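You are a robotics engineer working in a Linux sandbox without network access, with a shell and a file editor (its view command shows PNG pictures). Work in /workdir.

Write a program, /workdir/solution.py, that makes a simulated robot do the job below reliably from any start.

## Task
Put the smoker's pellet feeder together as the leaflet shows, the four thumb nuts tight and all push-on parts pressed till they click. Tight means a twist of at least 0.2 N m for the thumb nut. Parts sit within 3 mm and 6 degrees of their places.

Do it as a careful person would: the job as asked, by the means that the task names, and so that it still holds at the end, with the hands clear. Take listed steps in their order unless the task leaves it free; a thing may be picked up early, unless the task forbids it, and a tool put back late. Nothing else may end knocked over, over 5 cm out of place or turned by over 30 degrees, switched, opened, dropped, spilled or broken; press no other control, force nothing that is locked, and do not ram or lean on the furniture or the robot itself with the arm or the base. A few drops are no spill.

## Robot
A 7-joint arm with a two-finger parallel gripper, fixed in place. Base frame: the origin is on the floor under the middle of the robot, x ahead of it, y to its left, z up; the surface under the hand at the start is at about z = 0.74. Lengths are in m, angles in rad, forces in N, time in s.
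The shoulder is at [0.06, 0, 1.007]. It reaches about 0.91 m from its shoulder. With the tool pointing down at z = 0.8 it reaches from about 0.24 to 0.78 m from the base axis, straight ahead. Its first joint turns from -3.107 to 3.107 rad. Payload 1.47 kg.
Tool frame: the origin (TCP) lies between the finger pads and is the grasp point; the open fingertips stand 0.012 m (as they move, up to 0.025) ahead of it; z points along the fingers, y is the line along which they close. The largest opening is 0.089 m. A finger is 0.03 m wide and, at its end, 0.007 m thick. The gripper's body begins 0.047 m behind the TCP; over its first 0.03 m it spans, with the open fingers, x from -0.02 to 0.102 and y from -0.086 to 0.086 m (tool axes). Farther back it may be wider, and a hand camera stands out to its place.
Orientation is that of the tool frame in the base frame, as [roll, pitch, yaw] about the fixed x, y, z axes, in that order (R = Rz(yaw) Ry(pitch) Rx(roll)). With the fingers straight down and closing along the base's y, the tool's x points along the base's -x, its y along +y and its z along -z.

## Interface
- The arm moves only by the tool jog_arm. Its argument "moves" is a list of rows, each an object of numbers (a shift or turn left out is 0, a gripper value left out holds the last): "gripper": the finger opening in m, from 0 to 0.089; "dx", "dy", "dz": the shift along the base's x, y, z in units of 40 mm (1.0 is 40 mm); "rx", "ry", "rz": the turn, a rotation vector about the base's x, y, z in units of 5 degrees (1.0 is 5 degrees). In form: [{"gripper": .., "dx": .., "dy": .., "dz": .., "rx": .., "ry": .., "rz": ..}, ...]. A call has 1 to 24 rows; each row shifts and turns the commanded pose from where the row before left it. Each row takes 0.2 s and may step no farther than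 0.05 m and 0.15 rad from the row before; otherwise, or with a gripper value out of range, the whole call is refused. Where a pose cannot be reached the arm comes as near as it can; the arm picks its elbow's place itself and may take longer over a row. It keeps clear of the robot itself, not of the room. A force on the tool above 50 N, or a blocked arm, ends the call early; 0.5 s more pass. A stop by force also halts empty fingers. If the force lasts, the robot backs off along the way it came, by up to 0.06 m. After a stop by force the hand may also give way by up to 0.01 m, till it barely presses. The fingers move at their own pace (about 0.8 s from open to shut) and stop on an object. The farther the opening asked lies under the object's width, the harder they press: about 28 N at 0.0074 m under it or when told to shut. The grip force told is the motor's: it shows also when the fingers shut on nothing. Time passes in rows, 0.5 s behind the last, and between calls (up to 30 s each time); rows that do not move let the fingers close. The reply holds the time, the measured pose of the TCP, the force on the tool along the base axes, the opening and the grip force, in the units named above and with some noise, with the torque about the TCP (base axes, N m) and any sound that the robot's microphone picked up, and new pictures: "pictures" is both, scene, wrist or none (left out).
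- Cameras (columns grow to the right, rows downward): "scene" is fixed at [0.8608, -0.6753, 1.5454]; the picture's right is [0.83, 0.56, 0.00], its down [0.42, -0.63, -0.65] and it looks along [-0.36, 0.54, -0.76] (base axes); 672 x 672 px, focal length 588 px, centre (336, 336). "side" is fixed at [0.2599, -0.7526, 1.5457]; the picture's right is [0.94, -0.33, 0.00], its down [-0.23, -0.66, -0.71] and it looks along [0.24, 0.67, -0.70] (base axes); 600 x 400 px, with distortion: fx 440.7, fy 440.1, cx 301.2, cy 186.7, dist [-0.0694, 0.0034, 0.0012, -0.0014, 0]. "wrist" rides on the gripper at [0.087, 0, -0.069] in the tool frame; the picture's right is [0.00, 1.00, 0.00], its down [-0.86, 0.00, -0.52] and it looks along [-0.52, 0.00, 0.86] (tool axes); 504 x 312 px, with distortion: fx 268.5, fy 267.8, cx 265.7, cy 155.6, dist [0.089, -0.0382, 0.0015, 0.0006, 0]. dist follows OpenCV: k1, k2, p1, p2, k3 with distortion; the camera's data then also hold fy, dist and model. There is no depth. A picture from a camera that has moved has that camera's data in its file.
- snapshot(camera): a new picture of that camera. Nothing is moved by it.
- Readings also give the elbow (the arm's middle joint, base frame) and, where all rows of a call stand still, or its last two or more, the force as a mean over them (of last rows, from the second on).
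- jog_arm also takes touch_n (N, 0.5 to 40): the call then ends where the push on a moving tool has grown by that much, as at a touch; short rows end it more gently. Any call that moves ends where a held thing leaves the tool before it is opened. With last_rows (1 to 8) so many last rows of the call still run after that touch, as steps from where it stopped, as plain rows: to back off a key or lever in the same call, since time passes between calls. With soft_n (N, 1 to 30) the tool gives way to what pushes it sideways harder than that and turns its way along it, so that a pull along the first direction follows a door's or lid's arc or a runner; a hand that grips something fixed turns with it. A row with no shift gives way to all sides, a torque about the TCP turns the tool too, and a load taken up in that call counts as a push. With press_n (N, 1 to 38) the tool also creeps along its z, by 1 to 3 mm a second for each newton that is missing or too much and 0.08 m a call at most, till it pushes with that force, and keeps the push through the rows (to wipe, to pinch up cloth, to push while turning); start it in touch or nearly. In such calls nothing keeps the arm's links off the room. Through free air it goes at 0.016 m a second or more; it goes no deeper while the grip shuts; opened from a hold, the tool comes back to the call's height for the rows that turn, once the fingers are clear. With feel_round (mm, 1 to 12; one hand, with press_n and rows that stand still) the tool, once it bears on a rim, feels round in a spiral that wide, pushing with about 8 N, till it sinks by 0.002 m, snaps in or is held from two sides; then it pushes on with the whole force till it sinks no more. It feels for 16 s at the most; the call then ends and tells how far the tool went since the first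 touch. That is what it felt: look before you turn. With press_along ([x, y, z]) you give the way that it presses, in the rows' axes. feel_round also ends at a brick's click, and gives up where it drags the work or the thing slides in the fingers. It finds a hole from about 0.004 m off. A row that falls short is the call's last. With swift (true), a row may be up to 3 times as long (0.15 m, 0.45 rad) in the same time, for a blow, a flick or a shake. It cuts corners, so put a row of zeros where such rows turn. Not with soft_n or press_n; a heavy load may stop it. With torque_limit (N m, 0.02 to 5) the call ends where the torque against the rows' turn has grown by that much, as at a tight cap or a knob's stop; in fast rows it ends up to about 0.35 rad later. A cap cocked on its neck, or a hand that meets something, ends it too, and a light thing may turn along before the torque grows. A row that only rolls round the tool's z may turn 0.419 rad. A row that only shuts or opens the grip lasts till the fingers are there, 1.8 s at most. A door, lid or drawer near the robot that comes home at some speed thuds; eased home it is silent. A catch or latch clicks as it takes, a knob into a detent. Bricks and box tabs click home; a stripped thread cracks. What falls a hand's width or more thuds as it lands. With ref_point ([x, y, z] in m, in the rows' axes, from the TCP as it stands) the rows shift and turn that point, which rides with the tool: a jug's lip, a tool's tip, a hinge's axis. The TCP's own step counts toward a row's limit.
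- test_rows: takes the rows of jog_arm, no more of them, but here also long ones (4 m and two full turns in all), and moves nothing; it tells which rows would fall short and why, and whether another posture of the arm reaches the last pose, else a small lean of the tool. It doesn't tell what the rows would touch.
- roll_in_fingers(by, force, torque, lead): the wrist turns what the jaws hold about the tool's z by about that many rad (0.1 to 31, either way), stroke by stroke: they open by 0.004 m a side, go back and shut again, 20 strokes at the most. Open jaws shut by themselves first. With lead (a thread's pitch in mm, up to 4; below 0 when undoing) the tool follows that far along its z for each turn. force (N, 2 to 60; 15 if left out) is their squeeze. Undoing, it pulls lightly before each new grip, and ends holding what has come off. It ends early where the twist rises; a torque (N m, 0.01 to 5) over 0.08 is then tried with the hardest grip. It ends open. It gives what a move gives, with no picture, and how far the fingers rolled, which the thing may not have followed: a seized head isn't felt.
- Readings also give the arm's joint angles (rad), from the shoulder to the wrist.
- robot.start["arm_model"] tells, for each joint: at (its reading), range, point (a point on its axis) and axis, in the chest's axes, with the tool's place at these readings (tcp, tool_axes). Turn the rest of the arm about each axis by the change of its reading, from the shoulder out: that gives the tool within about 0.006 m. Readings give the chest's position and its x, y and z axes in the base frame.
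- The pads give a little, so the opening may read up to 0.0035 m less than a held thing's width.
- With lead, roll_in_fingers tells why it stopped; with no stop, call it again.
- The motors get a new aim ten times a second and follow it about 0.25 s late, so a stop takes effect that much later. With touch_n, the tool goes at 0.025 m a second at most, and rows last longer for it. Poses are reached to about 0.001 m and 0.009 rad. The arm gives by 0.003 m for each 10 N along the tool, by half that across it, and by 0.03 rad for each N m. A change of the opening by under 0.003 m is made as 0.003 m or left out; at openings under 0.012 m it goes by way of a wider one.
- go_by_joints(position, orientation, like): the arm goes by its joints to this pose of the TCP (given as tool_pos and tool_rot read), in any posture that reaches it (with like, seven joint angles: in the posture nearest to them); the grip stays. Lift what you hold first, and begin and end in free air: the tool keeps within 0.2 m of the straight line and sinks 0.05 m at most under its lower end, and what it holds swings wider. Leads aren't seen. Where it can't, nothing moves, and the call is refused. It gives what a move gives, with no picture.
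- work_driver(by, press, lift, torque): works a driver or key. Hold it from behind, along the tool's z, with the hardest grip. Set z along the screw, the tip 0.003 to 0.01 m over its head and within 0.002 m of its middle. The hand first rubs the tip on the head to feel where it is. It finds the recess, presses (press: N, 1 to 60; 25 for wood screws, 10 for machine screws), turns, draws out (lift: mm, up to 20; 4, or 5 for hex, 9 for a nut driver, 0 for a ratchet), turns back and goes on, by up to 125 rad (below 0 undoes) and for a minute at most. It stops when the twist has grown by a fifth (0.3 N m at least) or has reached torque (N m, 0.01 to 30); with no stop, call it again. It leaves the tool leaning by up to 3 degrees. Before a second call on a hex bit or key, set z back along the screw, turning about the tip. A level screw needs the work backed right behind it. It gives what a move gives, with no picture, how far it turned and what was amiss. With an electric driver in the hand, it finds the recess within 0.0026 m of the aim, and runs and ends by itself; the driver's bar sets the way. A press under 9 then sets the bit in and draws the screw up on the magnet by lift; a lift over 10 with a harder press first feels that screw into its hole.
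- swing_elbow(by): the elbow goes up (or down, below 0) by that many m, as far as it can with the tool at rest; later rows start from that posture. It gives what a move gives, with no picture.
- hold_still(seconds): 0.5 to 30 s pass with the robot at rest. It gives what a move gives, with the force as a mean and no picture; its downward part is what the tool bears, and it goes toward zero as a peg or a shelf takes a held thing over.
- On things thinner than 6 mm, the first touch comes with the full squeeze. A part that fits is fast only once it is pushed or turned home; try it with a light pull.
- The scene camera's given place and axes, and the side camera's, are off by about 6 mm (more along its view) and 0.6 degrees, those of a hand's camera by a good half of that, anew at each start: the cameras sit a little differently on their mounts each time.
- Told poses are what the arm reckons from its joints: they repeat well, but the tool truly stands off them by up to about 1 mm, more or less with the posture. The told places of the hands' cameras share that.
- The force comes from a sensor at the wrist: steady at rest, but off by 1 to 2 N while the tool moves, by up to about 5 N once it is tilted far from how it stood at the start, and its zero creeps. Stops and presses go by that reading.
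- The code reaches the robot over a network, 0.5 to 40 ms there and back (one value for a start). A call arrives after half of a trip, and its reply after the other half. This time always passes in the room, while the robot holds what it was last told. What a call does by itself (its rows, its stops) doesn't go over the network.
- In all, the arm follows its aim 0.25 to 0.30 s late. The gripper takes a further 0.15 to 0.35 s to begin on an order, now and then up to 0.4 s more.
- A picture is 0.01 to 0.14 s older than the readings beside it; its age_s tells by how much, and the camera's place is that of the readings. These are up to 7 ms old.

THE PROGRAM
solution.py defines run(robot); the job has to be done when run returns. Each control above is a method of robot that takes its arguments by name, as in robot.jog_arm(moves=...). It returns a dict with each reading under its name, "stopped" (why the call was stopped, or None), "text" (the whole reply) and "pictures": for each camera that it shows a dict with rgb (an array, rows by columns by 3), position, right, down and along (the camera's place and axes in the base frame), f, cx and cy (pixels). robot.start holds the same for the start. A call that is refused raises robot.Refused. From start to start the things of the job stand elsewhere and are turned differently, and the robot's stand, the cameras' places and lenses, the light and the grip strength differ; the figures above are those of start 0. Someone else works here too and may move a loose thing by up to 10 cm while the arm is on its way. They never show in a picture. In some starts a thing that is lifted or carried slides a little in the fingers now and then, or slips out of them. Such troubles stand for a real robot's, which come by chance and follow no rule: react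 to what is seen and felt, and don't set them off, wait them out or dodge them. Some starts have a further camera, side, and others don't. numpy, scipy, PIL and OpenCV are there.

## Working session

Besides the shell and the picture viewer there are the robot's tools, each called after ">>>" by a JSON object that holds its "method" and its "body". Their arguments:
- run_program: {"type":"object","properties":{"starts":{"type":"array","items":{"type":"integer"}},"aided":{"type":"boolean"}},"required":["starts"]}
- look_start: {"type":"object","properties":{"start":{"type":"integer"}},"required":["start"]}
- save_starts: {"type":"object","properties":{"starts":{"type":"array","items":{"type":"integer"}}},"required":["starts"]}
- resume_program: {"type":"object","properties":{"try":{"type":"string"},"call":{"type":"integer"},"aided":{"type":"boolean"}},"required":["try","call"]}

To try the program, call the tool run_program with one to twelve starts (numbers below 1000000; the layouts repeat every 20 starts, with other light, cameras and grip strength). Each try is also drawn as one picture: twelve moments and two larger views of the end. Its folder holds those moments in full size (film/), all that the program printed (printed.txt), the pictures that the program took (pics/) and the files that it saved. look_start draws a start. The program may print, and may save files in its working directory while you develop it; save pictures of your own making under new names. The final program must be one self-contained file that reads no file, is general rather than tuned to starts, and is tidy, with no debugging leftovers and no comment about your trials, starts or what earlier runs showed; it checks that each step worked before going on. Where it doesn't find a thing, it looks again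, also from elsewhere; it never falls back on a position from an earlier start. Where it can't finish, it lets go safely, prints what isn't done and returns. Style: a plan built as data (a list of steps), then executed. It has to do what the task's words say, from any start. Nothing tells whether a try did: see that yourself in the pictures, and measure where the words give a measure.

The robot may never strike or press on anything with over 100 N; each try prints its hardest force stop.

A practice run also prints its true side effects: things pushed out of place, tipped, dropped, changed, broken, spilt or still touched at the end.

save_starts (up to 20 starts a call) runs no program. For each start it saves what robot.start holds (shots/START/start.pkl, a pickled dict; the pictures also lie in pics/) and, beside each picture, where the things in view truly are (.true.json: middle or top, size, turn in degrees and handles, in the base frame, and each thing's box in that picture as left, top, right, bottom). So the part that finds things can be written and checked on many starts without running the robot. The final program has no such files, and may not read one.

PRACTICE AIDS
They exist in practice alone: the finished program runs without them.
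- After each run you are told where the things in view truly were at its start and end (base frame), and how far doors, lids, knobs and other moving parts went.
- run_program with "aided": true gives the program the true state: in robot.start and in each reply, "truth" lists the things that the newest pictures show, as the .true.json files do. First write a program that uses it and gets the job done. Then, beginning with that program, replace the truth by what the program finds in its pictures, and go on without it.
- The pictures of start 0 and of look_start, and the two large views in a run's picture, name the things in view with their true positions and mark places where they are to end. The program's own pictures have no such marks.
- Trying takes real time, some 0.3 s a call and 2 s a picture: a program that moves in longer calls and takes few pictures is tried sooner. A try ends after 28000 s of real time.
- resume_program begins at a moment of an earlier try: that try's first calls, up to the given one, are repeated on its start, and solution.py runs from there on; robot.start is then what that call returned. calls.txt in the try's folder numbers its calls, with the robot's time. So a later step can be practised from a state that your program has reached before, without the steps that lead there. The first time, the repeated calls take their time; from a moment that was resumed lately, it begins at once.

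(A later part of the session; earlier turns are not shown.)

>>> {"method": "run_program", "body": {"starts": [84,85,86,87,88,89,90,91,92,93,94,95]}}

```text
start 84: the program ran to its end; ended at 1223 s after 567 calls; force stops 0; side effects: none; picture: runs/030_start84/film.png
truly, at the start (base frame, m): fire pot middle [0.497, 0.262, 0.761], turned -130.0 degrees; burn grate middle [0.432, 0.372, 0.769], turned -115.0 degrees; auger middle [0.758, 0.05, 0.769], turned -88.0 degrees; trough cover middle [0.778, 0.263, 0.759], turned -98.0 degrees; feed throat middle [0.594, 0.42, 0.766], turned -68.0 degrees; finger guard middle [0.63, 0.323, 0.757], turned -105.0 degrees; gear motor middle [0.682, -0.238, 0.803], turned -82.0 degrees; igniter middle [0.613, -0.383, 0.779], turned -88.0 degrees; bearing cap middle [0.716, -0.108, 0.749], turned -88.0 degrees; coupling clip middle [0.402, -0.2, 0.75], turned -59.0 degrees; cooling fan middle [0.555, -0.252, 0.75], turned -113.0 degrees; fan cowl middle [0.721, -0.387, 0.756], turned -118.0 degrees; thumb nut middle [0.487, -0.357, 0.771], turned -88.0 degrees; thumb nut middle [0.489, -0.417, 0.771], turned -88.0 degrees; thumb nut middle [0.547, -0.355, 0.771], turned -88.0 degrees; thumb nut middle [0.549, -0.415, 0.771], turned -88.0 degrees
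truly, at the end (base frame, m): fire pot middle [0.571, 0.128, 0.77], turned -103.0 degrees; burn grate middle [0.572, 0.128, 0.781], turned -136.0 degrees; auger middle [0.57, 0.006, 0.812], turned -90.0 degrees; trough cover middle [0.57, 0.017, 0.827], turned -90.0 degrees; feed throat middle [0.57, -0.015, 0.861], turned -103.0 degrees; finger guard middle [0.569, -0.015, 0.888], turned -151.0 degrees; gear motor middle [0.57, -0.118, 0.812], turned -90.0 degrees; igniter middle [0.624, 0.152, 0.78], turned -38.0 degrees; bearing cap middle [0.57, -0.052, 0.827], turned -90.0 degrees; coupling clip middle [0.57, -0.081, 0.814], turned -90.0 degrees; cooling fan middle [0.57, -0.128, 0.872], turned -90.0 degrees; fan cowl middle [0.57, -0.128, 0.873], turned -89.0 degrees; thumb nut middle [0.534, 0.058, 0.83], turned -58.0 degrees; thumb nut middle [0.606, 0.058, 0.83], turned -78.0 degrees; thumb nut middle [0.628, -0.128, 0.772], turned -91.0 degrees; thumb nut middle [0.512, -0.128, 0.772], turned -179.0 degrees

start 85: the program ran to its end; ended at 1273 s after 583 calls; force stops 0; side effects: none; picture: runs/030_start85/film.png
truly, at the start (base frame, m): fire pot middle [0.413, 0.147, 0.761], turned -68.0 degrees; burn grate middle [0.446, 0.255, 0.769], turned -113.0 degrees; auger middle [0.705, 0.06, 0.769], turned -85.0 degrees; trough cover middle [0.731, 0.271, 0.759], turned -99.0 degrees; feed throat middle [0.6, 0.408, 0.766], turned -107.0 degrees; finger guard middle [0.574, 0.227, 0.757], turned -83.0 degrees; gear motor middle [0.698, -0.255, 0.803], turned -88.0 degrees; igniter middle [0.569, -0.393, 0.779], turned -89.0 degrees; bearing cap middle [0.74, -0.089, 0.749], turned -58.0 degrees; coupling clip middle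 [0.454, -0.245, 0.75], turned -54.0 degrees; cooling fan middle [0.583, -0.256, 0.75], turned -100.0 degrees; fan cowl middle [0.704, -0.385, 0.756], turned -71.0 degrees; thumb nut middle [0.443, -0.364, 0.771], turned -89.0 degrees; thumb nut middle [0.444, -0.424, 0.771], turned -89.0 degrees; thumb nut middle [0.503, -0.364, 0.771], turned -89.0 degrees; thumb nut middle [0.504, -0.424, 0.771], turned -89.0 degrees
truly, at the end (base frame, m): fire pot middle [0.57, 0.128, 0.77], turned -32.0 degrees; burn grate middle [0.572, 0.128, 0.781], turned -135.0 degrees; auger middle [0.57, 0.005, 0.812], turned -90.0 degrees; trough cover middle [0.57, 0.018, 0.827], turned -90.0 degrees; feed throat middle [0.57, -0.013, 0.861], turned -148.0 degrees; finger guard middle [0.57, -0.013, 0.888], turned -90.0 degrees; gear motor middle [0.571, -0.118, 0.812], turned -91.0 degrees; igniter middle [0.624, 0.152, 0.78], turned -34.0 degrees; bearing cap middle [0.57, -0.052, 0.827], turned -90.0 degrees; coupling clip middle [0.571, -0.081, 0.814], turned -90.0 degrees; cooling fan middle [0.571, -0.128, 0.872], turned -90.0 degrees; fan cowl middle [0.571, -0.128, 0.873], turned -31.0 degrees; thumb nut middle [0.628, -0.128, 0.772], turned -76.0 degrees; thumb nut middle [0.606, 0.058, 0.83], turned -49.0 degrees; thumb nut middle [0.512, -0.128, 0.772], turned -108.0 degrees; thumb nut middle [0.534, 0.058, 0.83], turned -62.0 degrees

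start 86: the program ran to its end; ended at 1290 s after 582 calls; force stops 0; side effects: none; picture: runs/030_start86/film.png
truly, at the start (base frame, m): fire pot middle [0.438, 0.215, 0.761], turned -72.0 degrees; burn grate middle [0.525, 0.377, 0.769], turned -78.0 degrees; auger middle [0.713, -0.001, 0.769], turned -95.0 degrees; trough cover middle [0.701, 0.248, 0.759], turned -92.0 degrees; feed throat middle [0.615, 0.395, 0.766], turned -117.0 degrees; finger guard middle [0.535, 0.227, 0.757], turned -124.0 degrees; gear motor middle [0.675, -0.242, 0.803], turned -92.0 degrees; igniter middle [0.611, -0.395, 0.779], turned -76.0 degrees; bearing cap middle [0.698, -0.14, 0.749], turned -66.0 degrees; coupling clip middle [0.429, -0.131, 0.75], turned -94.0 degrees; cooling fan middle [0.497, -0.275, 0.75], turned -107.0 degrees; fan cowl middle [0.745, -0.352, 0.756], turned -116.0 degrees; thumb nut middle [0.482, -0.396, 0.771], turned -76.0 degrees; thumb nut middle [0.497, -0.454, 0.771], turned -76.0 degrees; thumb nut middle [0.541, -0.381, 0.771], turned -76.0 degrees; thumb nut middle [0.555, -0.44, 0.771], turned -76.0 degrees
truly, at the end (base frame, m): fire pot middle [0.57, 0.128, 0.77], turned -28.0 degrees; burn grate middle [0.571, 0.129, 0.781], turned -90.0 degrees; auger middle [0.57, 0.005, 0.812], turned -90.0 degrees; trough cover middle [0.57, 0.017, 0.827], turned -90.0 degrees; feed throat middle [0.57, -0.014, 0.861], turned -159.0 degrees; finger guard middle [0.571, -0.015, 0.888], turned -150.0 degrees; gear motor middle [0.569, -0.119, 0.812], turned -90.0 degrees; igniter middle [0.624, 0.152, 0.78], turned -25.0 degrees; bearing cap middle [0.57, -0.052, 0.827], turned -89.0 degrees; coupling clip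 middle [0.57, -0.082, 0.814], turned -90.0 degrees; cooling fan middle [0.569, -0.129, 0.872], turned -90.0 degrees; fan cowl middle [0.569, -0.129, 0.873], turned -90.0 degrees; thumb nut middle [0.512, -0.128, 0.772], turned -173.0 degrees; thumb nut middle [0.628, -0.128, 0.772], turned -59.0 degrees; thumb nut middle [0.534, 0.058, 0.83], turned -45.0 degrees; thumb nut middle [0.606, 0.058, 0.83], turned -71.0 degrees
trouble at call 247 it slipped out of the fingers

start 87: the program ran to its end; ended at 1321 s after 576 calls; force stops 0; side effects: none; picture: runs/030_start87/film.png
truly, at the start (base frame, m): fire pot middle [0.564, 0.226, 0.761], turned -120.0 degrees; burn grate middle [0.439, 0.295, 0.769], turned -121.0 degrees; auger middle [0.715, 0.067, 0.769], turned -110.0 degrees; trough cover middle [0.698, 0.254, 0.759], turned -80.0 degrees; feed throat middle [0.599, 0.448, 0.766], turned -105.0 degrees; finger guard middle [0.582, 0.36, 0.757], turned -72.0 degrees; gear motor middle [0.706, -0.241, 0.803], turned -81.0 degrees; igniter middle [0.53, -0.439, 0.779], turned -120.0 degrees; bearing cap middle [0.742, -0.153, 0.749], turned -110.0 degrees; coupling clip middle [0.506, -0.218, 0.75], turned -113.0 degrees; cooling fan middle [0.438, -0.22, 0.75], turned -110.0 degrees; fan cowl middle [0.707, -0.384, 0.756], turned -78.0 degrees; thumb nut middle [0.437, -0.351, 0.771], turned -120.0 degrees; thumb nut middle [0.407, -0.403, 0.771], turned -120.0 degrees; thumb nut middle [0.489, -0.381, 0.771], turned -120.0 degrees; thumb nut middle [0.459, -0.433, 0.771], turned -120.0 degrees
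truly, at the end (base frame, m): fire pot middle [0.571, 0.128, 0.77], turned -103.0 degrees; burn grate middle [0.572, 0.129, 0.781], turned -135.0 degrees; auger middle [0.57, 0.005, 0.812], turned -90.0 degrees; trough cover middle [0.57, 0.018, 0.827], turned -90.0 degrees; feed throat middle [0.57, -0.014, 0.861], turned -137.0 degrees; finger guard middle [0.57, -0.014, 0.888], turned -90.0 degrees; gear motor middle [0.57, -0.119, 0.812], turned -90.0 degrees; igniter middle [0.624, 0.152, 0.78], turned -58.0 degrees; bearing cap middle [0.57, -0.052, 0.827], turned -90.0 degrees; coupling clip middle [0.57, -0.081, 0.814], turned -90.0 degrees; cooling fan middle [0.57, -0.128, 0.872], turned -90.0 degrees; fan cowl middle [0.57, -0.128, 0.873], turned -89.0 degrees; thumb nut middle [0.628, -0.128, 0.772], turned -110.0 degrees; thumb nut middle [0.512, -0.128, 0.772], turned -178.0 degrees; thumb nut middle [0.534, 0.058, 0.83], turned -82.0 degrees; thumb nut middle [0.606, 0.058, 0.83], turned -96.0 degrees
trouble at call 50 it isn't where it was

start 88: the program ran to its end; ended at 1239 s after 559 calls; force stops 0; side effects: none; picture: runs/030_start88/film.png
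truly, at the start (base frame, m): fire pot middle [0.462, 0.258, 0.761], turned -58.0 degrees; burn grate middle [0.464, 0.367, 0.769], turned -108.0 degrees; auger middle [0.686, 0.047, 0.769], turned -90.0 degrees; trough cover middle [0.73, 0.219, 0.759], turned -89.0 degrees; feed throat middle [0.733, 0.366, 0.766], turned -103.0 degrees; finger guard middle [0.563, 0.317, 0.757], turned -83.0 degrees; gear motor middle [0.702, -0.249, 0.803], turned -84.0 degrees; igniter middle [0.627, -0.434, 0.779], turned -109.0 degrees; bearing cap middle [0.69, -0.145, 0.749], turned -88.0 degrees; coupling clip middle [0.439, -0.267, 0.75], turned -75.0 degrees; cooling fan middle [0.44, -0.125, 0.75], turned -120.0 degrees; fan cowl middle [0.83, -0.349, 0.756], turned -120.0 degrees; thumb nut middle [0.518, -0.366, 0.771], turned -109.0 degrees; thumb nut middle [0.499, -0.422, 0.771], turned -109.0 degrees; thumb nut middle [0.575, -0.385, 0.771], turned -109.0 degrees; thumb nut middle [0.556, -0.442, 0.771], turned -109.0 degrees
truly, at the end (base frame, m): fire pot middle [0.57, 0.128, 0.77], turned -35.0 degrees; burn grate middle [0.571, 0.128, 0.781], turned -136.0 degrees; auger middle [0.569, 0.006, 0.812], turned -90.0 degrees; trough cover middle [0.57, 0.017, 0.827], turned -90.0 degrees; feed throat middle [0.569, -0.014, 0.861], turned -126.0 degrees; finger guard middle [0.569, -0.014, 0.888], turned -90.0 degrees; gear motor middle [0.569, -0.119, 0.812], turned -90.0 degrees; igniter middle [0.624, 0.152, 0.78], turned -60.0 degrees; bearing cap middle [0.569, -0.052, 0.827], turned -90.0 degrees; coupling clip middle [0.569, -0.081, 0.814], turned -90.0 degrees; cooling fan middle [0.569, -0.128, 0.872], turned -90.0 degrees; fan cowl middle [0.569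, -0.128, 0.873], turned -90.0 degrees; thumb nut middle [0.627, -0.128, 0.772], turned -115.0 degrees; thumb nut middle [0.534, 0.058, 0.83], turned -71.0 degrees; thumb nut middle [0.606, 0.058, 0.83], turned -92.0 degrees; thumb nut middle [0.511, -0.128, 0.772], turned -122.0 degrees

start 89: the program ran to its end; ended at 1278 s after 573 calls; force stops 0; side effects: none; picture: runs/030_start89/film.png
truly, at the start (base frame, m): fire pot middle [0.392, 0.137, 0.761], turned -113.0 degrees; burn grate middle [0.521, 0.376, 0.769], turned -97.0 degrees; auger middle [0.72, 0.055, 0.769], turned -110.0 degrees; trough cover middle [0.698, 0.278, 0.759], turned -94.0 degrees; feed throat middle [0.614, 0.394, 0.766], turned -105.0 degrees; finger guard middle [0.549, 0.243, 0.757], turned -127.0 degrees; gear motor middle [0.693, -0.23, 0.803], turned -93.0 degrees; igniter middle [0.567, -0.364, 0.779], turned -79.0 degrees; bearing cap middle [0.72, -0.141, 0.749], turned -74.0 degrees; coupling clip middle [0.38, -0.207, 0.75], turned -61.0 degrees; cooling fan middle [0.452, -0.181, 0.75], turned -71.0 degrees; fan cowl middle [0.705, -0.418, 0.756], turned -111.0 degrees; thumb nut middle [0.439, -0.359, 0.771], turned -79.0 degrees; thumb nut middle [0.45, -0.418, 0.771], turned -79.0 degrees; thumb nut middle [0.497, -0.347, 0.771], turned -79.0 degrees; thumb nut middle [0.509, -0.406, 0.771], turned -79.0 degrees
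truly, at the end (base frame, m): fire pot middle [0.57, 0.128, 0.77], turned -118.0 degrees; burn grate middle [0.571, 0.128, 0.781], turned -135.0 degrees; auger middle [0.57, 0.006, 0.812], turned -90.0 degrees; trough cover middle [0.57, 0.018, 0.827], turned -90.0 degrees; feed throat middle [0.57, -0.014, 0.861], turned -137.0 degrees; finger guard middle [0.57, -0.014, 0.888], turned -151.0 degrees; gear motor middle [0.571, -0.119, 0.812], turned -90.0 degrees; igniter middle [0.624, 0.152, 0.78], turned -32.0 degrees; bearing cap middle [0.57, -0.052, 0.827], turned -89.0 degrees; coupling clip middle [0.57, -0.082, 0.814], turned -90.0 degrees; cooling fan middle [0.571, -0.129, 0.872], turned -90.0 degrees; fan cowl middle [0.571, -0.129, 0.873], turned -89.0 degrees; thumb nut middle [0.628, -0.128, 0.772], turned -58.0 degrees; thumb nut middle [0.534, 0.058, 0.83], turned -44.0 degrees; thumb nut middle [0.512, -0.128, 0.772], turned -98.0 degrees; thumb nut middle [0.606, 0.058, 0.83], turned -55.0 degrees
trouble at call 206 it slipped out of the fingers

start 90: the program ran to its end; ended at 1340 s after 569 calls; force stops 0; side effects: none; picture: runs/030_start90/film.png
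truly, at the start (base frame, m): fire pot middle [0.469, 0.242, 0.761], turned -117.0 degrees; burn grate middle [0.403, 0.326, 0.769], turned -84.0 degrees; auger middle [0.698, 0.004, 0.769], turned -97.0 degrees; trough cover middle [0.697, 0.262, 0.759], turned -95.0 degrees; feed throat middle [0.641, 0.4, 0.766], turned -112.0 degrees; finger guard middle [0.583, 0.306, 0.757], turned -93.0 degrees; gear motor middle [0.693, -0.243, 0.803], turned -85.0 degrees; igniter middle [0.634, -0.376, 0.779], turned -65.0 degrees; bearing cap middle [0.727, -0.171, 0.749], turned -82.0 degrees; coupling clip middle [0.41, -0.138, 0.75], turned -79.0 degrees; cooling fan middle [0.523, -0.222, 0.75], turned -60.0 degrees; fan cowl middle [0.743, -0.336, 0.756], turned -80.0 degrees; thumb nut middle [0.508, -0.402, 0.771], turned -65.0 degrees; thumb nut middle [0.533, -0.456, 0.771], turned -65.0 degrees; thumb nut middle [0.562, -0.376, 0.771], turned -65.0 degrees; thumb nut middle [0.588, -0.43, 0.771], turned -65.0 degrees
truly, at the end (base frame, m): fire pot middle [0.57, 0.128, 0.77], turned -100.0 degrees; burn grate middle [0.571, 0.127, 0.781], turned -135.0 degrees; auger middle [0.57, 0.006, 0.812], turned -90.0 degrees; trough cover middle [0.57, 0.017, 0.827], turned -90.0 degrees; feed throat middle [0.57, -0.014, 0.861], turned -151.0 degrees; finger guard middle [0.57, -0.014, 0.888], turned -150.0 degrees; gear motor middle [0.57, -0.119, 0.812], turned -90.0 degrees; igniter middle [0.624, 0.152, 0.78], turned -24.0 degrees; bearing cap middle [0.569, -0.052, 0.827], turned -91.0 degrees; coupling clip middle [0.57, -0.082, 0.814], turned -90.0 degrees; cooling fan middle [0.57, -0.129, 0.872], turned -30.0 degrees; fan cowl middle [0.57, -0.129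, 0.873], turned -91.0 degrees; thumb nut middle [0.606, 0.058, 0.83], turned -73.0 degrees; thumb nut middle [0.534, 0.058, 0.83], turned -58.0 degrees; thumb nut middle [0.627, -0.128, 0.772], turned -64.0 degrees; thumb nut middle [0.511, -0.128, 0.772], turned -176.0 degrees
trouble at call 284 it isn't where it was

start 91: the program ran to its end; ended at 1250 s after 560 calls; force stops 0; side effects: none; picture: runs/030_start91/film.png
truly, at the start (base frame, m): fire pot middle [0.435, 0.114, 0.761], turned -120.0 degrees; burn grate middle [0.549, 0.391, 0.769], turned -114.0 degrees; auger middle [0.709, 0.075, 0.769], turned -81.0 degrees; trough cover middle [0.708, 0.281, 0.759], turned -88.0 degrees; feed throat middle [0.737, 0.4, 0.766], turned -97.0 degrees; finger guard middle [0.489, 0.262, 0.757], turned -71.0 degrees; gear motor middle [0.719, -0.24, 0.803], turned -86.0 degrees; igniter middle [0.62, -0.393, 0.779], turned -80.0 degrees; bearing cap middle [0.713, -0.128, 0.749], turned -60.0 degrees; coupling clip middle [0.463, -0.147, 0.75], turned -105.0 degrees; cooling fan middle [0.575, -0.264, 0.75], turned -68.0 degrees; fan cowl middle [0.854, -0.276, 0.756], turned -57.0 degrees; thumb nut middle [0.492, -0.386, 0.771], turned -80.0 degrees; thumb nut middle [0.502, -0.445, 0.771], turned -80.0 degrees; thumb nut middle [0.551, -0.375, 0.771], turned -80.0 degrees; thumb nut middle [0.561, -0.434, 0.771], turned -80.0 degrees
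truly, at the end (base frame, m): fire pot middle [0.57, 0.128, 0.77], turned -85.0 degrees; burn grate middle [0.571, 0.129, 0.781], turned -136.0 degrees; auger middle [0.57, 0.005, 0.812], turned -90.0 degrees; trough cover middle [0.57, 0.017, 0.827], turned -90.0 degrees; feed throat middle [0.57, -0.015, 0.861], turned -137.0 degrees; finger guard middle [0.57, -0.015, 0.888], turned -90.0 degrees; gear motor middle [0.571, -0.119, 0.812], turned -90.0 degrees; igniter middle [0.624, 0.152, 0.78], turned -35.0 degrees; bearing cap middle [0.57, -0.052, 0.827], turned -90.0 degrees; coupling clip middle [0.571, -0.081, 0.814], turned 90.0 degrees; cooling fan middle [0.571, -0.128, 0.872], turned -30.0 degrees; fan cowl middle [0.571, -0.128, 0.873], turned -30.0 degrees; thumb nut middle [0.512, -0.128, 0.772], turned -105.0 degrees; thumb nut middle [0.534, 0.058, 0.83], turned -67.0 degrees; thumb nut middle [0.628, -0.128, 0.772], turned -83.0 degrees; thumb nut middle [0.606, 0.058, 0.83], turned -58.0 degrees

start 92: the program ran to its end; ended at 1327 s after 597 calls; force stops 0; side effects: none; picture: runs/030_start92/film.png
truly, at the start (base frame, m): fire pot middle [0.447, 0.257, 0.761], turned -85.0 degrees; burn grate middle [0.578, 0.232, 0.769], turned -118.0 degrees; auger middle [0.707, 0.069, 0.769], turned -92.0 degrees; trough cover middle [0.696, 0.266, 0.759], turned -92.0 degrees; feed throat middle [0.613, 0.401, 0.766], turned -91.0 degrees; finger guard middle [0.533, 0.345, 0.757], turned -107.0 degrees; gear motor middle [0.707, -0.245, 0.803], turned -102.0 degrees; igniter middle [0.614, -0.416, 0.779], turned -104.0 degrees; bearing cap middle [0.686, -0.114, 0.749], turned -51.0 degrees; coupling clip middle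 [0.451, -0.144, 0.75], turned -61.0 degrees; cooling fan middle [0.515, -0.229, 0.75], turned -95.0 degrees; fan cowl middle [0.772, -0.381, 0.756], turned -94.0 degrees; thumb nut middle [0.5, -0.357, 0.771], turned -104.0 degrees; thumb nut middle [0.485, -0.416, 0.771], turned -104.0 degrees; thumb nut middle [0.558, -0.372, 0.771], turned -104.0 degrees; thumb nut middle [0.544, -0.43, 0.771], turned -104.0 degrees
truly, at the end (base frame, m): fire pot middle [0.571, 0.128, 0.77], turned -66.0 degrees; burn grate middle [0.572, 0.129, 0.781], turned -136.0 degrees; auger middle [0.57, 0.005, 0.812], turned -90.0 degrees; trough cover middle [0.57, 0.017, 0.827], turned -90.0 degrees; feed throat middle [0.57, -0.015, 0.861], turned -126.0 degrees; finger guard middle [0.571, -0.015, 0.888], turned -149.0 degrees; gear motor middle [0.57, -0.119, 0.812], turned -90.0 degrees; igniter middle [0.624, 0.152, 0.78], turned -58.0 degrees; bearing cap middle [0.57, -0.052, 0.827], turned -89.0 degrees; coupling clip middle [0.57, -0.082, 0.814], turned 90.0 degrees; cooling fan middle [0.57, -0.129, 0.872], turned -90.0 degrees; fan cowl middle [0.57, -0.129, 0.873], turned -91.0 degrees; thumb nut middle [0.606, 0.058, 0.83], turned -87.0 degrees; thumb nut middle [0.534, 0.058, 0.83], turned -74.0 degrees; thumb nut middle [0.627, -0.128, 0.772], turned -110.0 degrees; thumb nut middle [0.511, -0.128, 0.772], turned 156.0 degrees

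start 93: the program ran to its end; ended at 1253 s after 566 calls; force stops 0; side effects: none; picture: runs/030_start93/film.png
truly, at the start (base frame, m): fire pot middle [0.446, 0.228, 0.761], turned -115.0 degrees; burn grate middle [0.551, 0.231, 0.769], turned -123.0 degrees; auger middle [0.727, 0.082, 0.769], turned -114.0 degrees; trough cover middle [0.729, 0.272, 0.759], turned -90.0 degrees; feed throat middle [0.579, 0.434, 0.766], turned -96.0 degrees; finger guard middle [0.605, 0.319, 0.757], turned -117.0 degrees; gear motor middle [0.715, -0.244, 0.803], turned -87.0 degrees; igniter middle [0.637, -0.414, 0.779], turned -97.0 degrees; bearing cap middle [0.729, -0.129, 0.749], turned -92.0 degrees; coupling clip middle [0.44, -0.222, 0.75], turned -122.0 degrees; cooling fan middle [0.594, -0.254, 0.75], turned -79.0 degrees; fan cowl middle [0.737, -0.399, 0.756], turned -100.0 degrees; thumb nut middle [0.516, -0.37, 0.771], turned -97.0 degrees; thumb nut middle [0.509, -0.429, 0.771], turned -97.0 degrees; thumb nut middle [0.576, -0.377, 0.771], turned -97.0 degrees; thumb nut middle [0.569, -0.436, 0.771], turned -97.0 degrees
truly, at the end (base frame, m): fire pot middle [0.571, 0.128, 0.77], turned -88.0 degrees; burn grate middle [0.572, 0.128, 0.781], turned -135.0 degrees; auger middle [0.57, 0.005, 0.812], turned -90.0 degrees; trough cover middle [0.571, 0.017, 0.827], turned -90.0 degrees; feed throat middle [0.57, -0.015, 0.861], turned -135.0 degrees; finger guard middle [0.571, -0.015, 0.888], turned -150.0 degrees; gear motor middle [0.57, -0.119, 0.812], turned -90.0 degrees; igniter middle [0.624, 0.152, 0.78], turned -42.0 degrees; bearing cap middle [0.57, -0.052, 0.827], turned -90.0 degrees; coupling clip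 middle [0.57, -0.082, 0.814], turned -90.0 degrees; cooling fan middle [0.57, -0.129, 0.872], turned -89.0 degrees; fan cowl middle [0.57, -0.129, 0.873], turned -90.0 degrees; thumb nut middle [0.628, -0.128, 0.772], turned -98.0 degrees; thumb nut middle [0.606, 0.058, 0.83], turned -61.0 degrees; thumb nut middle [0.512, -0.128, 0.772], turned -111.0 degrees; thumb nut middle [0.534, 0.058, 0.83], turned -88.0 degrees

start 94: the program ran to its end; ended at 2931 s after 1135 calls; force stops 0; side effects: none; picture: runs/030_start94/film.png
truly, at the start (base frame, m): fire pot middle [0.397, 0.16, 0.761], turned -123.0 degrees; burn grate middle [0.599, 0.231, 0.769], turned -68.0 degrees; auger middle [0.715, -0.021, 0.769], turned -107.0 degrees; trough cover middle [0.711, 0.196, 0.759], turned -85.0 degrees; feed throat middle [0.583, 0.43, 0.766], turned -124.0 degrees; finger guard middle [0.477, 0.323, 0.757], turned -73.0 degrees; gear motor middle [0.72, -0.235, 0.803], turned -88.0 degrees; igniter middle [0.591, -0.401, 0.779], turned -72.0 degrees; bearing cap middle [0.714, -0.153, 0.749], turned -113.0 degrees; coupling clip middle [0.427, -0.145, 0.75], turned -65.0 degrees; cooling fan middle [0.51, -0.251, 0.75], turned -125.0 degrees; fan cowl middle [0.818, -0.34, 0.756], turned -124.0 degrees; thumb nut middle [0.463, -0.411, 0.771], turned -72.0 degrees; thumb nut middle [0.481, -0.468, 0.771], turned -72.0 degrees; thumb nut middle [0.52, -0.393, 0.771], turned -72.0 degrees; thumb nut middle [0.538, -0.45, 0.771], turned -72.0 degrees
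truly, at the end (base frame, m): fire pot middle [0.57, 0.129, 0.77], turned -93.0 degrees; burn grate middle [0.571, 0.129, 0.781], turned -90.0 degrees; auger middle [0.571, 0.006, 0.812], turned -90.0 degrees; trough cover middle [0.571, 0.018, 0.827], turned -90.0 degrees; feed throat middle [0.349, 0.201, 0.766], turned 108.0 degrees; finger guard middle [0.477, 0.323, 0.757], turned -73.0 degrees; gear motor middle [0.571, -0.119, 0.812], turned -90.0 degrees; igniter middle [0.624, 0.152, 0.78], turned -12.0 degrees; bearing cap middle [0.57, -0.052, 0.827], turned -90.0 degrees; coupling clip middle [0.571, -0.081, 0.814], turned -90.0 degrees; cooling fan middle [0.571, -0.128, 0.872], turned -89.0 degrees; fan cowl middle [0.571, -0.128, 0.873], turned -89.0 degrees; thumb nut middle [0.534, 0.058, 0.83], turned -46.0 degrees; thumb nut middle [0.628, -0.128, 0.772], turned -55.0 degrees; thumb nut middle [0.606, 0.058, 0.83], turned -43.0 degrees; thumb nut middle [0.512, -0.128, 0.772], turned -90.0 degrees
trouble at call 39 it isn't where it was
trouble at call 73 it slipped out of the fingers
trouble at call 582 it isn't where it was
trouble at call 694 it isn't to be seen
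trouble at call 770 it isn't to be seen
trouble at call 834 it isn't to be seen
trouble at call 896 it isn't to be seen
trouble at call 950 it isn't to be seen
trouble at call 1014 it isn't to be seen
trouble at call 1079 it isn't to be seen
trouble at call 1135 it isn't to be seen
feed throat: it isn't to be seen
not done: feed throat, finger guard

start 95: the program ran to its end; ended at 1249 s after 560 calls; force stops 0; side effects: none; picture: runs/030_start95/film.png
truly, at the start (base frame, m): fire pot middle [0.408, 0.224, 0.761], turned -63.0 degrees; burn grate middle [0.416, 0.346, 0.769], turned -115.0 degrees; auger middle [0.698, 0.028, 0.769], turned -83.0 degrees; trough cover middle [0.747, 0.2, 0.759], turned -83.0 degrees; feed throat middle [0.762, 0.389, 0.766], turned -102.0 degrees; finger guard middle [0.609, 0.327, 0.757], turned -63.0 degrees; gear motor middle [0.717, -0.23, 0.803], turned -84.0 degrees; igniter middle [0.51, -0.369, 0.779], turned -92.0 degrees; bearing cap middle [0.77, -0.117, 0.749], turned -115.0 degrees; coupling clip middle [0.421, -0.13, 0.75], turned -99.0 degrees; cooling fan middle [0.504, -0.243, 0.75], turned -92.0 degrees; fan cowl middle [0.759, -0.351, 0.756], turned -126.0 degrees; thumb nut middle [0.386, -0.335, 0.771], turned -92.0 degrees; thumb nut middle [0.385, -0.395, 0.771], turned -92.0 degrees; thumb nut middle [0.446, -0.337, 0.771], turned -92.0 degrees; thumb nut middle [0.445, -0.397, 0.771], turned -92.0 degrees
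truly, at the end (base frame, m): fire pot middle [0.57, 0.127, 0.77], turned -33.0 degrees; burn grate middle [0.571, 0.127, 0.781], turned -136.0 degrees; auger middle [0.57, 0.005, 0.812], turned -90.0 degrees; trough cover middle [0.57, 0.018, 0.827], turned -90.0 degrees; feed throat middle [0.57, -0.014, 0.861], turned -126.0 degrees; finger guard middle [0.569, -0.014, 0.888], turned -91.0 degrees; gear motor middle [0.57, -0.119, 0.812], turned -90.0 degrees; igniter middle [0.624, 0.152, 0.78], turned -35.0 degrees; bearing cap middle [0.57, -0.052, 0.827], turned -90.0 degrees; coupling clip middle [0.57, -0.081, 0.814], turned -90.0 degrees; cooling fan middle [0.57, -0.128, 0.872], turned -90.0 degrees; fan cowl middle [0.57, -0.128, 0.873], turned -89.0 degrees; thumb nut middle [0.512, -0.128, 0.772], turned -122.0 degrees; thumb nut middle [0.606, 0.058, 0.83], turned -49.0 degrees; thumb nut middle [0.628, -0.128, 0.772], turned -81.0 degrees; thumb nut middle [0.534, 0.058, 0.83], turned -70.0 degrees
```

```bash
cd /workdir && grep -v "^   #" runs/030_start94/log.txt | cut -c1-220 | head -150
```

```text
  look 1 call 2
  look 2 call 4
  look 3 call 6
  look 4 call 8
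  look 5 call 10
  look 6 call 12
  look 7 call 14
  look 8 call 16
  look 9 call 18
  look 10 call 20
  look 11 call 22
  look 12 call 24
  look 13 call 26
  look 14 call 29
  look 15 call 31
found housing [570.    0.5 739.7] y-90.2 t0.0 s0.78
found leaflet [788.   42.4 740. ] y-90.8 t0.0 s0.74
found cradle [714.9 -20.9 739.7] y-106.7 t0.0 s0.00
found board [ 533.8 -419.5  739.7] y-72.3 t0.0 s0.45
found gear motor [ 721.  -244.   739.7] y-87.7 t0.0 s0.72
found trough cover [711.5 196.1 739.7] y-84.9 t0.0 s0.78
found fan cowl [ 819.8 -339.7  739.7] y56.3 t0.0 s0.74
found thumb nut [ 463.4 -410.6  751.7] y12.8 t0.0 s0.79
found thumb nut [ 520.6 -392.5  751.7] y4.2 t0.0 s0.79
found thumb nut [ 538.6 -449.7  751.7] y9.6 t0.0 s0.77
found thumb nut [ 481.6 -468.2  751.7] y3.0 t0.0 s0.76
found finger guard [477.5 323.4 739.7] y47.2 t0.0 s0.74
found coupling clip [ 427.6 -143.8  739.7] y116.1 t0.0 s0.67
found burn grate [599.3 231.6 739.7] y22.9 t0.0 s0.62
found feed throat [401.6 163.9 739.7] y-3.1 t0.0 s0.67
found fire pot [582.9 429.6 739.7] y-2.6 t0.0 s0.43
found auger [714.9 -20.9 768.7] y-106.7 t90.0 s0.59
found bearing cap [ 714.  -152.2  739.7] y67.2 t0.0 s0.72
found cooling fan [ 510.4 -250.3  739.7] y-4.2 t0.0 s0.71
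found igniter [ 591.  -401.4  751.7] y7.1 t0.0 s0.55
STEP fire pot cpu 143 t 76.2
  look 16 call 34
  look 17 call 36
 seen fire pot [580.8 427.1 739.7] y-2.5 t0.0 s0.63
  look 18 call 38
 seen fire pot [577.3 447.6 739.7] y-2.6 t0.0 s0.07
TROUBLE it isn't where it was
 search
  look 19 call 41
  look 20 call 44
  look 21 call 46
  look 22 call 48
  look 23 call 50
  look 24 call 52
 IDENT fire pot [573.8 503.1 739.7] y-7.3 t0.0 s0.59 => fire pot [572.9 500.5 749.9] y-2.0 t1.0 s0.56 foot 749 cpu 14
  look 25 call 55
  look 26 call 58
  look 27 call 60
 IDENT fire pot [ 791.5 -272.3  739.7] y-7.5 t0.0 s0.35 => fire pot [ 774.1 -238.4  739.7] y0.3 t0.0 s0.20 foot 740 cpu 17
 SEARCH -> fire pot [572.9 500.5 749.9] y-2.5 t1.0 s0.56
  look 28 call 62
 seen fire pot [573.6 500.3 749.9] y-2.4 t1.0 s0.61
  look 29 call 64
 seen fire pot [572.2 500.  749.9] y-2.2 t1.0 s0.57
 approach fire pot [572.2 500.  749.9] y-2.2 t1.0 s0.56 cost 16.7 True
   feel [  6.14   0.04 -34.46] 5
   shut
  look 30 call 70
 took fire pot [571.8 500.1 748.5] y-3.0 t1.0 s0.56 hold [-8.53  0.76 44.77]
   feel [ 0.  0. 30.] 13
TROUBLE it slipped out of the fingers
 search
  look 31 call 75
  look 32 call 77
  look 33 call 79
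  look 34 call 81
  look 35 call 83
  look 36 call 85
 IDENT fire pot [544.  186.2 739.7] y1.8 t0.0 s0.39 => fire pot [544.4 186.6 739.7] y-0.6 t0.0 s0.37 foot 740 cpu 18
  look 37 call 88
  look 38 call 90
  look 39 call 92
  look 40 call 94
  look 41 call 97
  look 42 call 99
  look 43 call 101
  look 44 call 103
  look 45 call 105
  look 46 call 107
  look 47 call 109
  look 48 call 111
  look 49 call 113
 IDENT fire pot [396.5 161.  739.7] y-12.1 t0.0 s0.62 => fire pot [397.  160.  739.7] y-17.1 t0.0 s0.64 foot 740 cpu 19
 SEARCH -> fire pot [397.  160.  739.7] y-73.6 t0.0 s0.64
  look 50 call 115
 seen fire pot [396.9 159.5 739.7] y-73.6 t0.0 s0.71
  look 51 call 117
 seen fire pot [396.7 159.3 739.7] y-73.6 t0.0 s0.68
 approach fire pot [396.7 159.3 739.7] y-73.6 t0.0 s0.64 cost 9.9 True
   feel [ -0.  -0. -35.] 5
   shut
  look 52 call 123
 took fire pot [396.3 159.6 739.9] y-75.5 t0.0 s0.64 hold [-0.34 -0.35 42.94]
   feel [ 0.  0. 30.] 13
  look 53 call 126
 seat [570.14 128.03 748.73] housing [570.25   0.03 739.73] -89.95
  look 54 call 128
 seat [570.3  128.24 748.73] housing [570.     0.24 739.73] -90.13
 gap 10.7 off [0.14 0.24]
   feel [ -0.35  -0.09 -14.84] 3
 gap 5.9 off [ 0.44 -0.16]
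 gap 5.9 off [ 0.44 -0.16]
   feel [ -0.92  -0.23 -13.54] 8
 gap 5.8 off [ 0.44 -0.16]
   feel_round
   feel [-0. -0. -8.] 3
 gap 0.0 off [-0.93  0.03]
   feel [-0.58 -0.15 -5.5 ] 5
   open 69
  look 55 call 139
 seen fire pot [570.5 129.1 748.7] y-45.1 t0.0 s0.84
 confirmed fire pot [570.5 129.1 748.7] y-45.1 t0.0 s0.64
SAY fire pot: fitted
STEP igniter cpu 256 t 378.5
  look 56 call 141
  look 57 call 143
 seen igniter [ 591.5 -401.3  751.7] y7.0 t0.0 s0.68
  look 58 call 145
 seen igniter [ 591.4 -401.4  751.7] y6.9 t0.0 s0.63
 approach igniter [ 591.4 -401.4  751.7] y6.9 t0.0 s0.55 cost 6.9 True
   feel [ -0.   0. -35.] 5
   shut
  look 59 call 150
 took igniter [ 590.8 -402.1  751.8] y7.8 t0.0 s0.55 hold [ 0.17  0.13 61.79]
   feel [ 0.  0. 30.] 13
  look 60 call 153
 seat [624.11 152.42 752.73] housing [569.51   0.64 739.73] -90.23
  look 61 call 155
 seat [623.79 152.35 752.73] housing [569.33   0.51 739.73] -90.17
 gap 34.4 off [ 0.12 -0.04]
   feel [ -0.34  -0.09 -38.49] 3
 gap 1.6 off [ 0.52 -0.04]
   feel [ -2.53  -0.68 -18.9 ] 22
   open 25
  look 62 call 163
 seen igniter [623.8 152.4 752.7] y59.9 t0.0 s0.67
 confirmed igniter [623.8 152.4 752.7] y59.9 t0.0 s0.55
SAY igniter: fitted
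STEP burn grate cpu 259 t 418.3
  look 63 call 165
  look 64 call 167
 seen burn grate [599.3 231.5 739.7] y22.1 t0.0 s0.67
  look 65 call 169
 seen burn grate [599.7 231.2 739.7] y22.1 t0.0 s0.69
 approach burn grate [599.7 231.2 739.7] y22.1 t0.0 s0.62 cost 9.8 True
```

```bash
cd /workdir && dev/sm 030 | cut -c1-240 | head -120; wc -l src/*.py
```

```text
start84 g 28 igniter:snap cap:snap T.34 T.30 T.32 T.27 clip:snap(top) fan:snap cowl:snap
start85 g 28 igniter:snap cap:snap T.27 T.30 T.30 T.27 clip:snap(top) FR:fan L771 fan:snap cowl:snap(top)
start86 g 28 igniter:snap cap:snap 
    cover L292 SLIDE [ 0.02 -0.01 3.39] [ 0. -0. 0.14] T.27 
    nut L406 it slipped out of the fingers FR:nut L458 
    nut L469 SLIDE [-0. 0.01 2.06] [ 0. 0. -0.] T.30 T.28 T.28 clip:snap fan:snap cowl:snap
start87 g 28 
    pot L77 it isn't where it was igniter:snap cap:snap T.27 T.27 FR:nut L556 T.27 T.29 clip:snap(top) 
    fan L763 SLIDE [ 0. -0. 0.32] [-0. 0. -1.93] fan:snap cowl:snap(top) 
    throat L857 SLIDE [-0. 0. 0.73] [-0. -0. -0.] 
    guard L898 SLIDE [0.01 0.01 5.41] [0. 0. 0.11]
start88 g 28 igniter:snap cap:snap T.28 T.29 T.29 T.30 clip:snap fan:snap cowl:snap
start89 g 28 igniter:snap cap:snap nut:thud(top) 
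    nut L347 it slipped out of the fingers 
    nut L385 SLIDE [ 0. -0. 1.21] [-0. -0. -0.] T.29 T.35 T.28 T.27 clip:snap 
    fan L760 SLIDE [-0.01 -0.01 4.85] [ 0. 0. -0.08] fan:snap cowl:snap
start90 g 28 igniter:snap cap:snap T.37 T.28 
    motor L458 it isn't where it was FR:nut L550 T.32 T.29 clip:snap(top) fan:snap cowl:snap
start91 g 28 igniter:snap cap:snap T.27 T.28 T.31 T.32 clip:snap(top) fan:snap(top) cowl:snap
start92 g 28 igniter:snap cap:snap T.26 T.30 FR:nut L551 T.37 T.31 clip:snap(top) fan:snap cowl:snap
start93 g 28 igniter:snap cap:snap T.31 T.29 T.27 T.31 clip:snap(top) fan:snap cowl:snap(top)
start94 g 28 
    pot L63 it isn't where it was pot:thud 
    pot L108 it slipped out of the fingers FR:pot L188 igniter:snap cap:snap 
    cover L394 SLIDE [-0.02 0.01 3.2 ] [ 0. -0. -0.03] T.29 T.30 T.27 T.28 clip:snap fan:snap cowl:snap 
    throat L902 it isn't where it was 
    throat L1033 it isn't to be seen 
    throat L1113 it isn't to be seen 
    throat L1180 it isn't to be seen 
    throat L1244 it isn't to be seen 
    throat L1299 it isn't to be seen 
    throat L1367 it isn't to be seen 
    throat L1436 it isn't to be seen 
    throat L1493 it isn't to be seen
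start95 g 28 igniter:snap cap:snap T.35 T.27 T.30 T.28 clip:snap(top) fan:snap cowl:snap
  169 src/a_geometry.py
  186 src/b_parts.py
  259 src/c_vision.py
  185 src/d_search.py
  224 src/e_planning.py
  148 src/f_arm.py
  599 src/g_job.py
 1770 total
```

```bash
cd /workdir && grep -v "^   #" runs/030_start94/log.txt | grep -v "^  look" | cut -c1-220 | awk '/STEP feed throat/{f=1} f' | head -90; ls runs/030_start94 | head -20; ls runs/030_start94/film
```

```text
STEP feed throat cpu 342 t 1354.5
 seen feed throat [403.9 163.7 739.7] y-3.2 t0.0 s0.03
TROUBLE it isn't where it was
 search
 IDENT feed throat [542.  199.3 791.7] y176.4 t180.0 s0.47 => feed throat [541.5 199.9 796.6] y8.4 t166.7 s0.54 foot 739 cpu 22
 SEARCH -> feed throat [541.5 199.9 796.6] y-2.8 t166.7 s0.54
 seen feed throat [541.3 199.6 796.6] y-3.0 t166.7 s0.57
 seen feed throat [541.7 199.7 796.6] y-3.1 t166.7 s0.47
 approach feed throat [541.7 199.7 796.6] y-3.1 t166.7 s0.54 cost 395.9 False
   feel [ -0.08  -4.69 -34.68] 5
   shut
 took feed throat [541.8 200.2 796.8] y-6.1 t169.2 s0.54 hold [  4.48   0.38 -29.45]
 PUT DOWN [351.55 200.   793.31] 176.70157399303827
   feel [ 0.  0. 30.] 13
   feel [ -0.    -0.   -50.05] 5
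   feel [ -0.  -0. -30.] 4
   open 67
 search
 IDENT feed throat [348.7 201.  791.7] y179.4 t180.0 s0.57 => feed throat [348.7 201.1 791.7] y-177.7 t180.0 s0.47 foot 740 cpu 19
 IDENT feed throat [348.1 200.3 791.7] y168.9 t180.0 s0.52 => feed throat [348.7 201.  791.7] y171.2 t180.0 s0.47 foot 740 cpu 17
   unwind
   unwind
 IDENT feed throat [348.7 200.9 791.7] y174.8 t180.0 s0.49 => feed throat [348.8 201.1 791.7] y172.7 t180.0 s0.47 foot 740 cpu 19
TROUBLE it isn't to be seen
 search
 IDENT feed throat [348.9 201.1 791.7] y173.6 t180.0 s0.56 => feed throat [348.7 200.9 791.7] y179.6 t180.0 s0.47 foot 740 cpu 19
 IDENT feed throat [348.4 201.8 791.7] y-168.1 t180.0 s0.50 => feed throat [349.  200.8 791.7] y-178.0 t180.0 s0.46 foot 740 cpu 19
 IDENT feed throat [348.9 201.1 791.7] y-176.6 t180.0 s0.49 => feed throat [348.7 200.8 791.7] y-177.7 t180.0 s0.47 foot 740 cpu 18
TROUBLE it isn't to be seen
 search
 IDENT feed throat [348.  201.3 791.7] y177.6 t180.0 s0.51 => feed throat [348.8 201.  791.7] y176.1 t180.0 s0.47 foot 740 cpu 17
 IDENT feed throat [348.5 201.3 791.7] y-179.9 t180.0 s0.49 => feed throat [348.9 201.  791.7] y-179.0 t180.0 s0.47 foot 740 cpu 18
TROUBLE it isn't to be seen
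 search
 IDENT feed throat [348.5 200.9 791.7] y176.2 t180.0 s0.57 => feed throat [348.8 200.9 791.7] y169.2 t180.0 s0.47 foot 740 cpu 19
TROUBLE it isn't to be seen
 search
TROUBLE it isn't to be seen
 search
   unwind
   unwind
   unwind
TROUBLE it isn't to be seen
 search
   unwind
 IDENT feed throat [568.8 128.4 739.7] y8.2 t0.0 s0.73 => feed throat [569.2 128.2 739.7] y6.5 t0.0 s0.68 foot 740 cpu 29
 IDENT feed throat [568.9 128.8 739.7] y7.1 t0.0 s0.71 => feed throat [568.8 128.9 739.7] y7.8 t0.0 s0.69 foot 740 cpu 30
TROUBLE it isn't to be seen
 search
TROUBLE it isn't to be seen
SAY feed throat: it isn't to be seen
SAY not done: feed throat, finger guard
calls.txt
film
film.png
log.txt
pics
printed.txt
solution.py
v001.pkl
v002.pkl
v003.pkl
v004.pkl
v005.pkl
v006.pkl
v007.pkl
v008.pkl
v009.pkl
v010.pkl
v011.pkl
v012.pkl
v013.pkl
00_0s.png
01_76s.png
02_205s.png
03_366s.png
04_569s.png
05_880s.png
06_1224s.png
07_1446s.png
08_1782s.png
09_2112s.png
10_2549s.png
11_2931s.png
```

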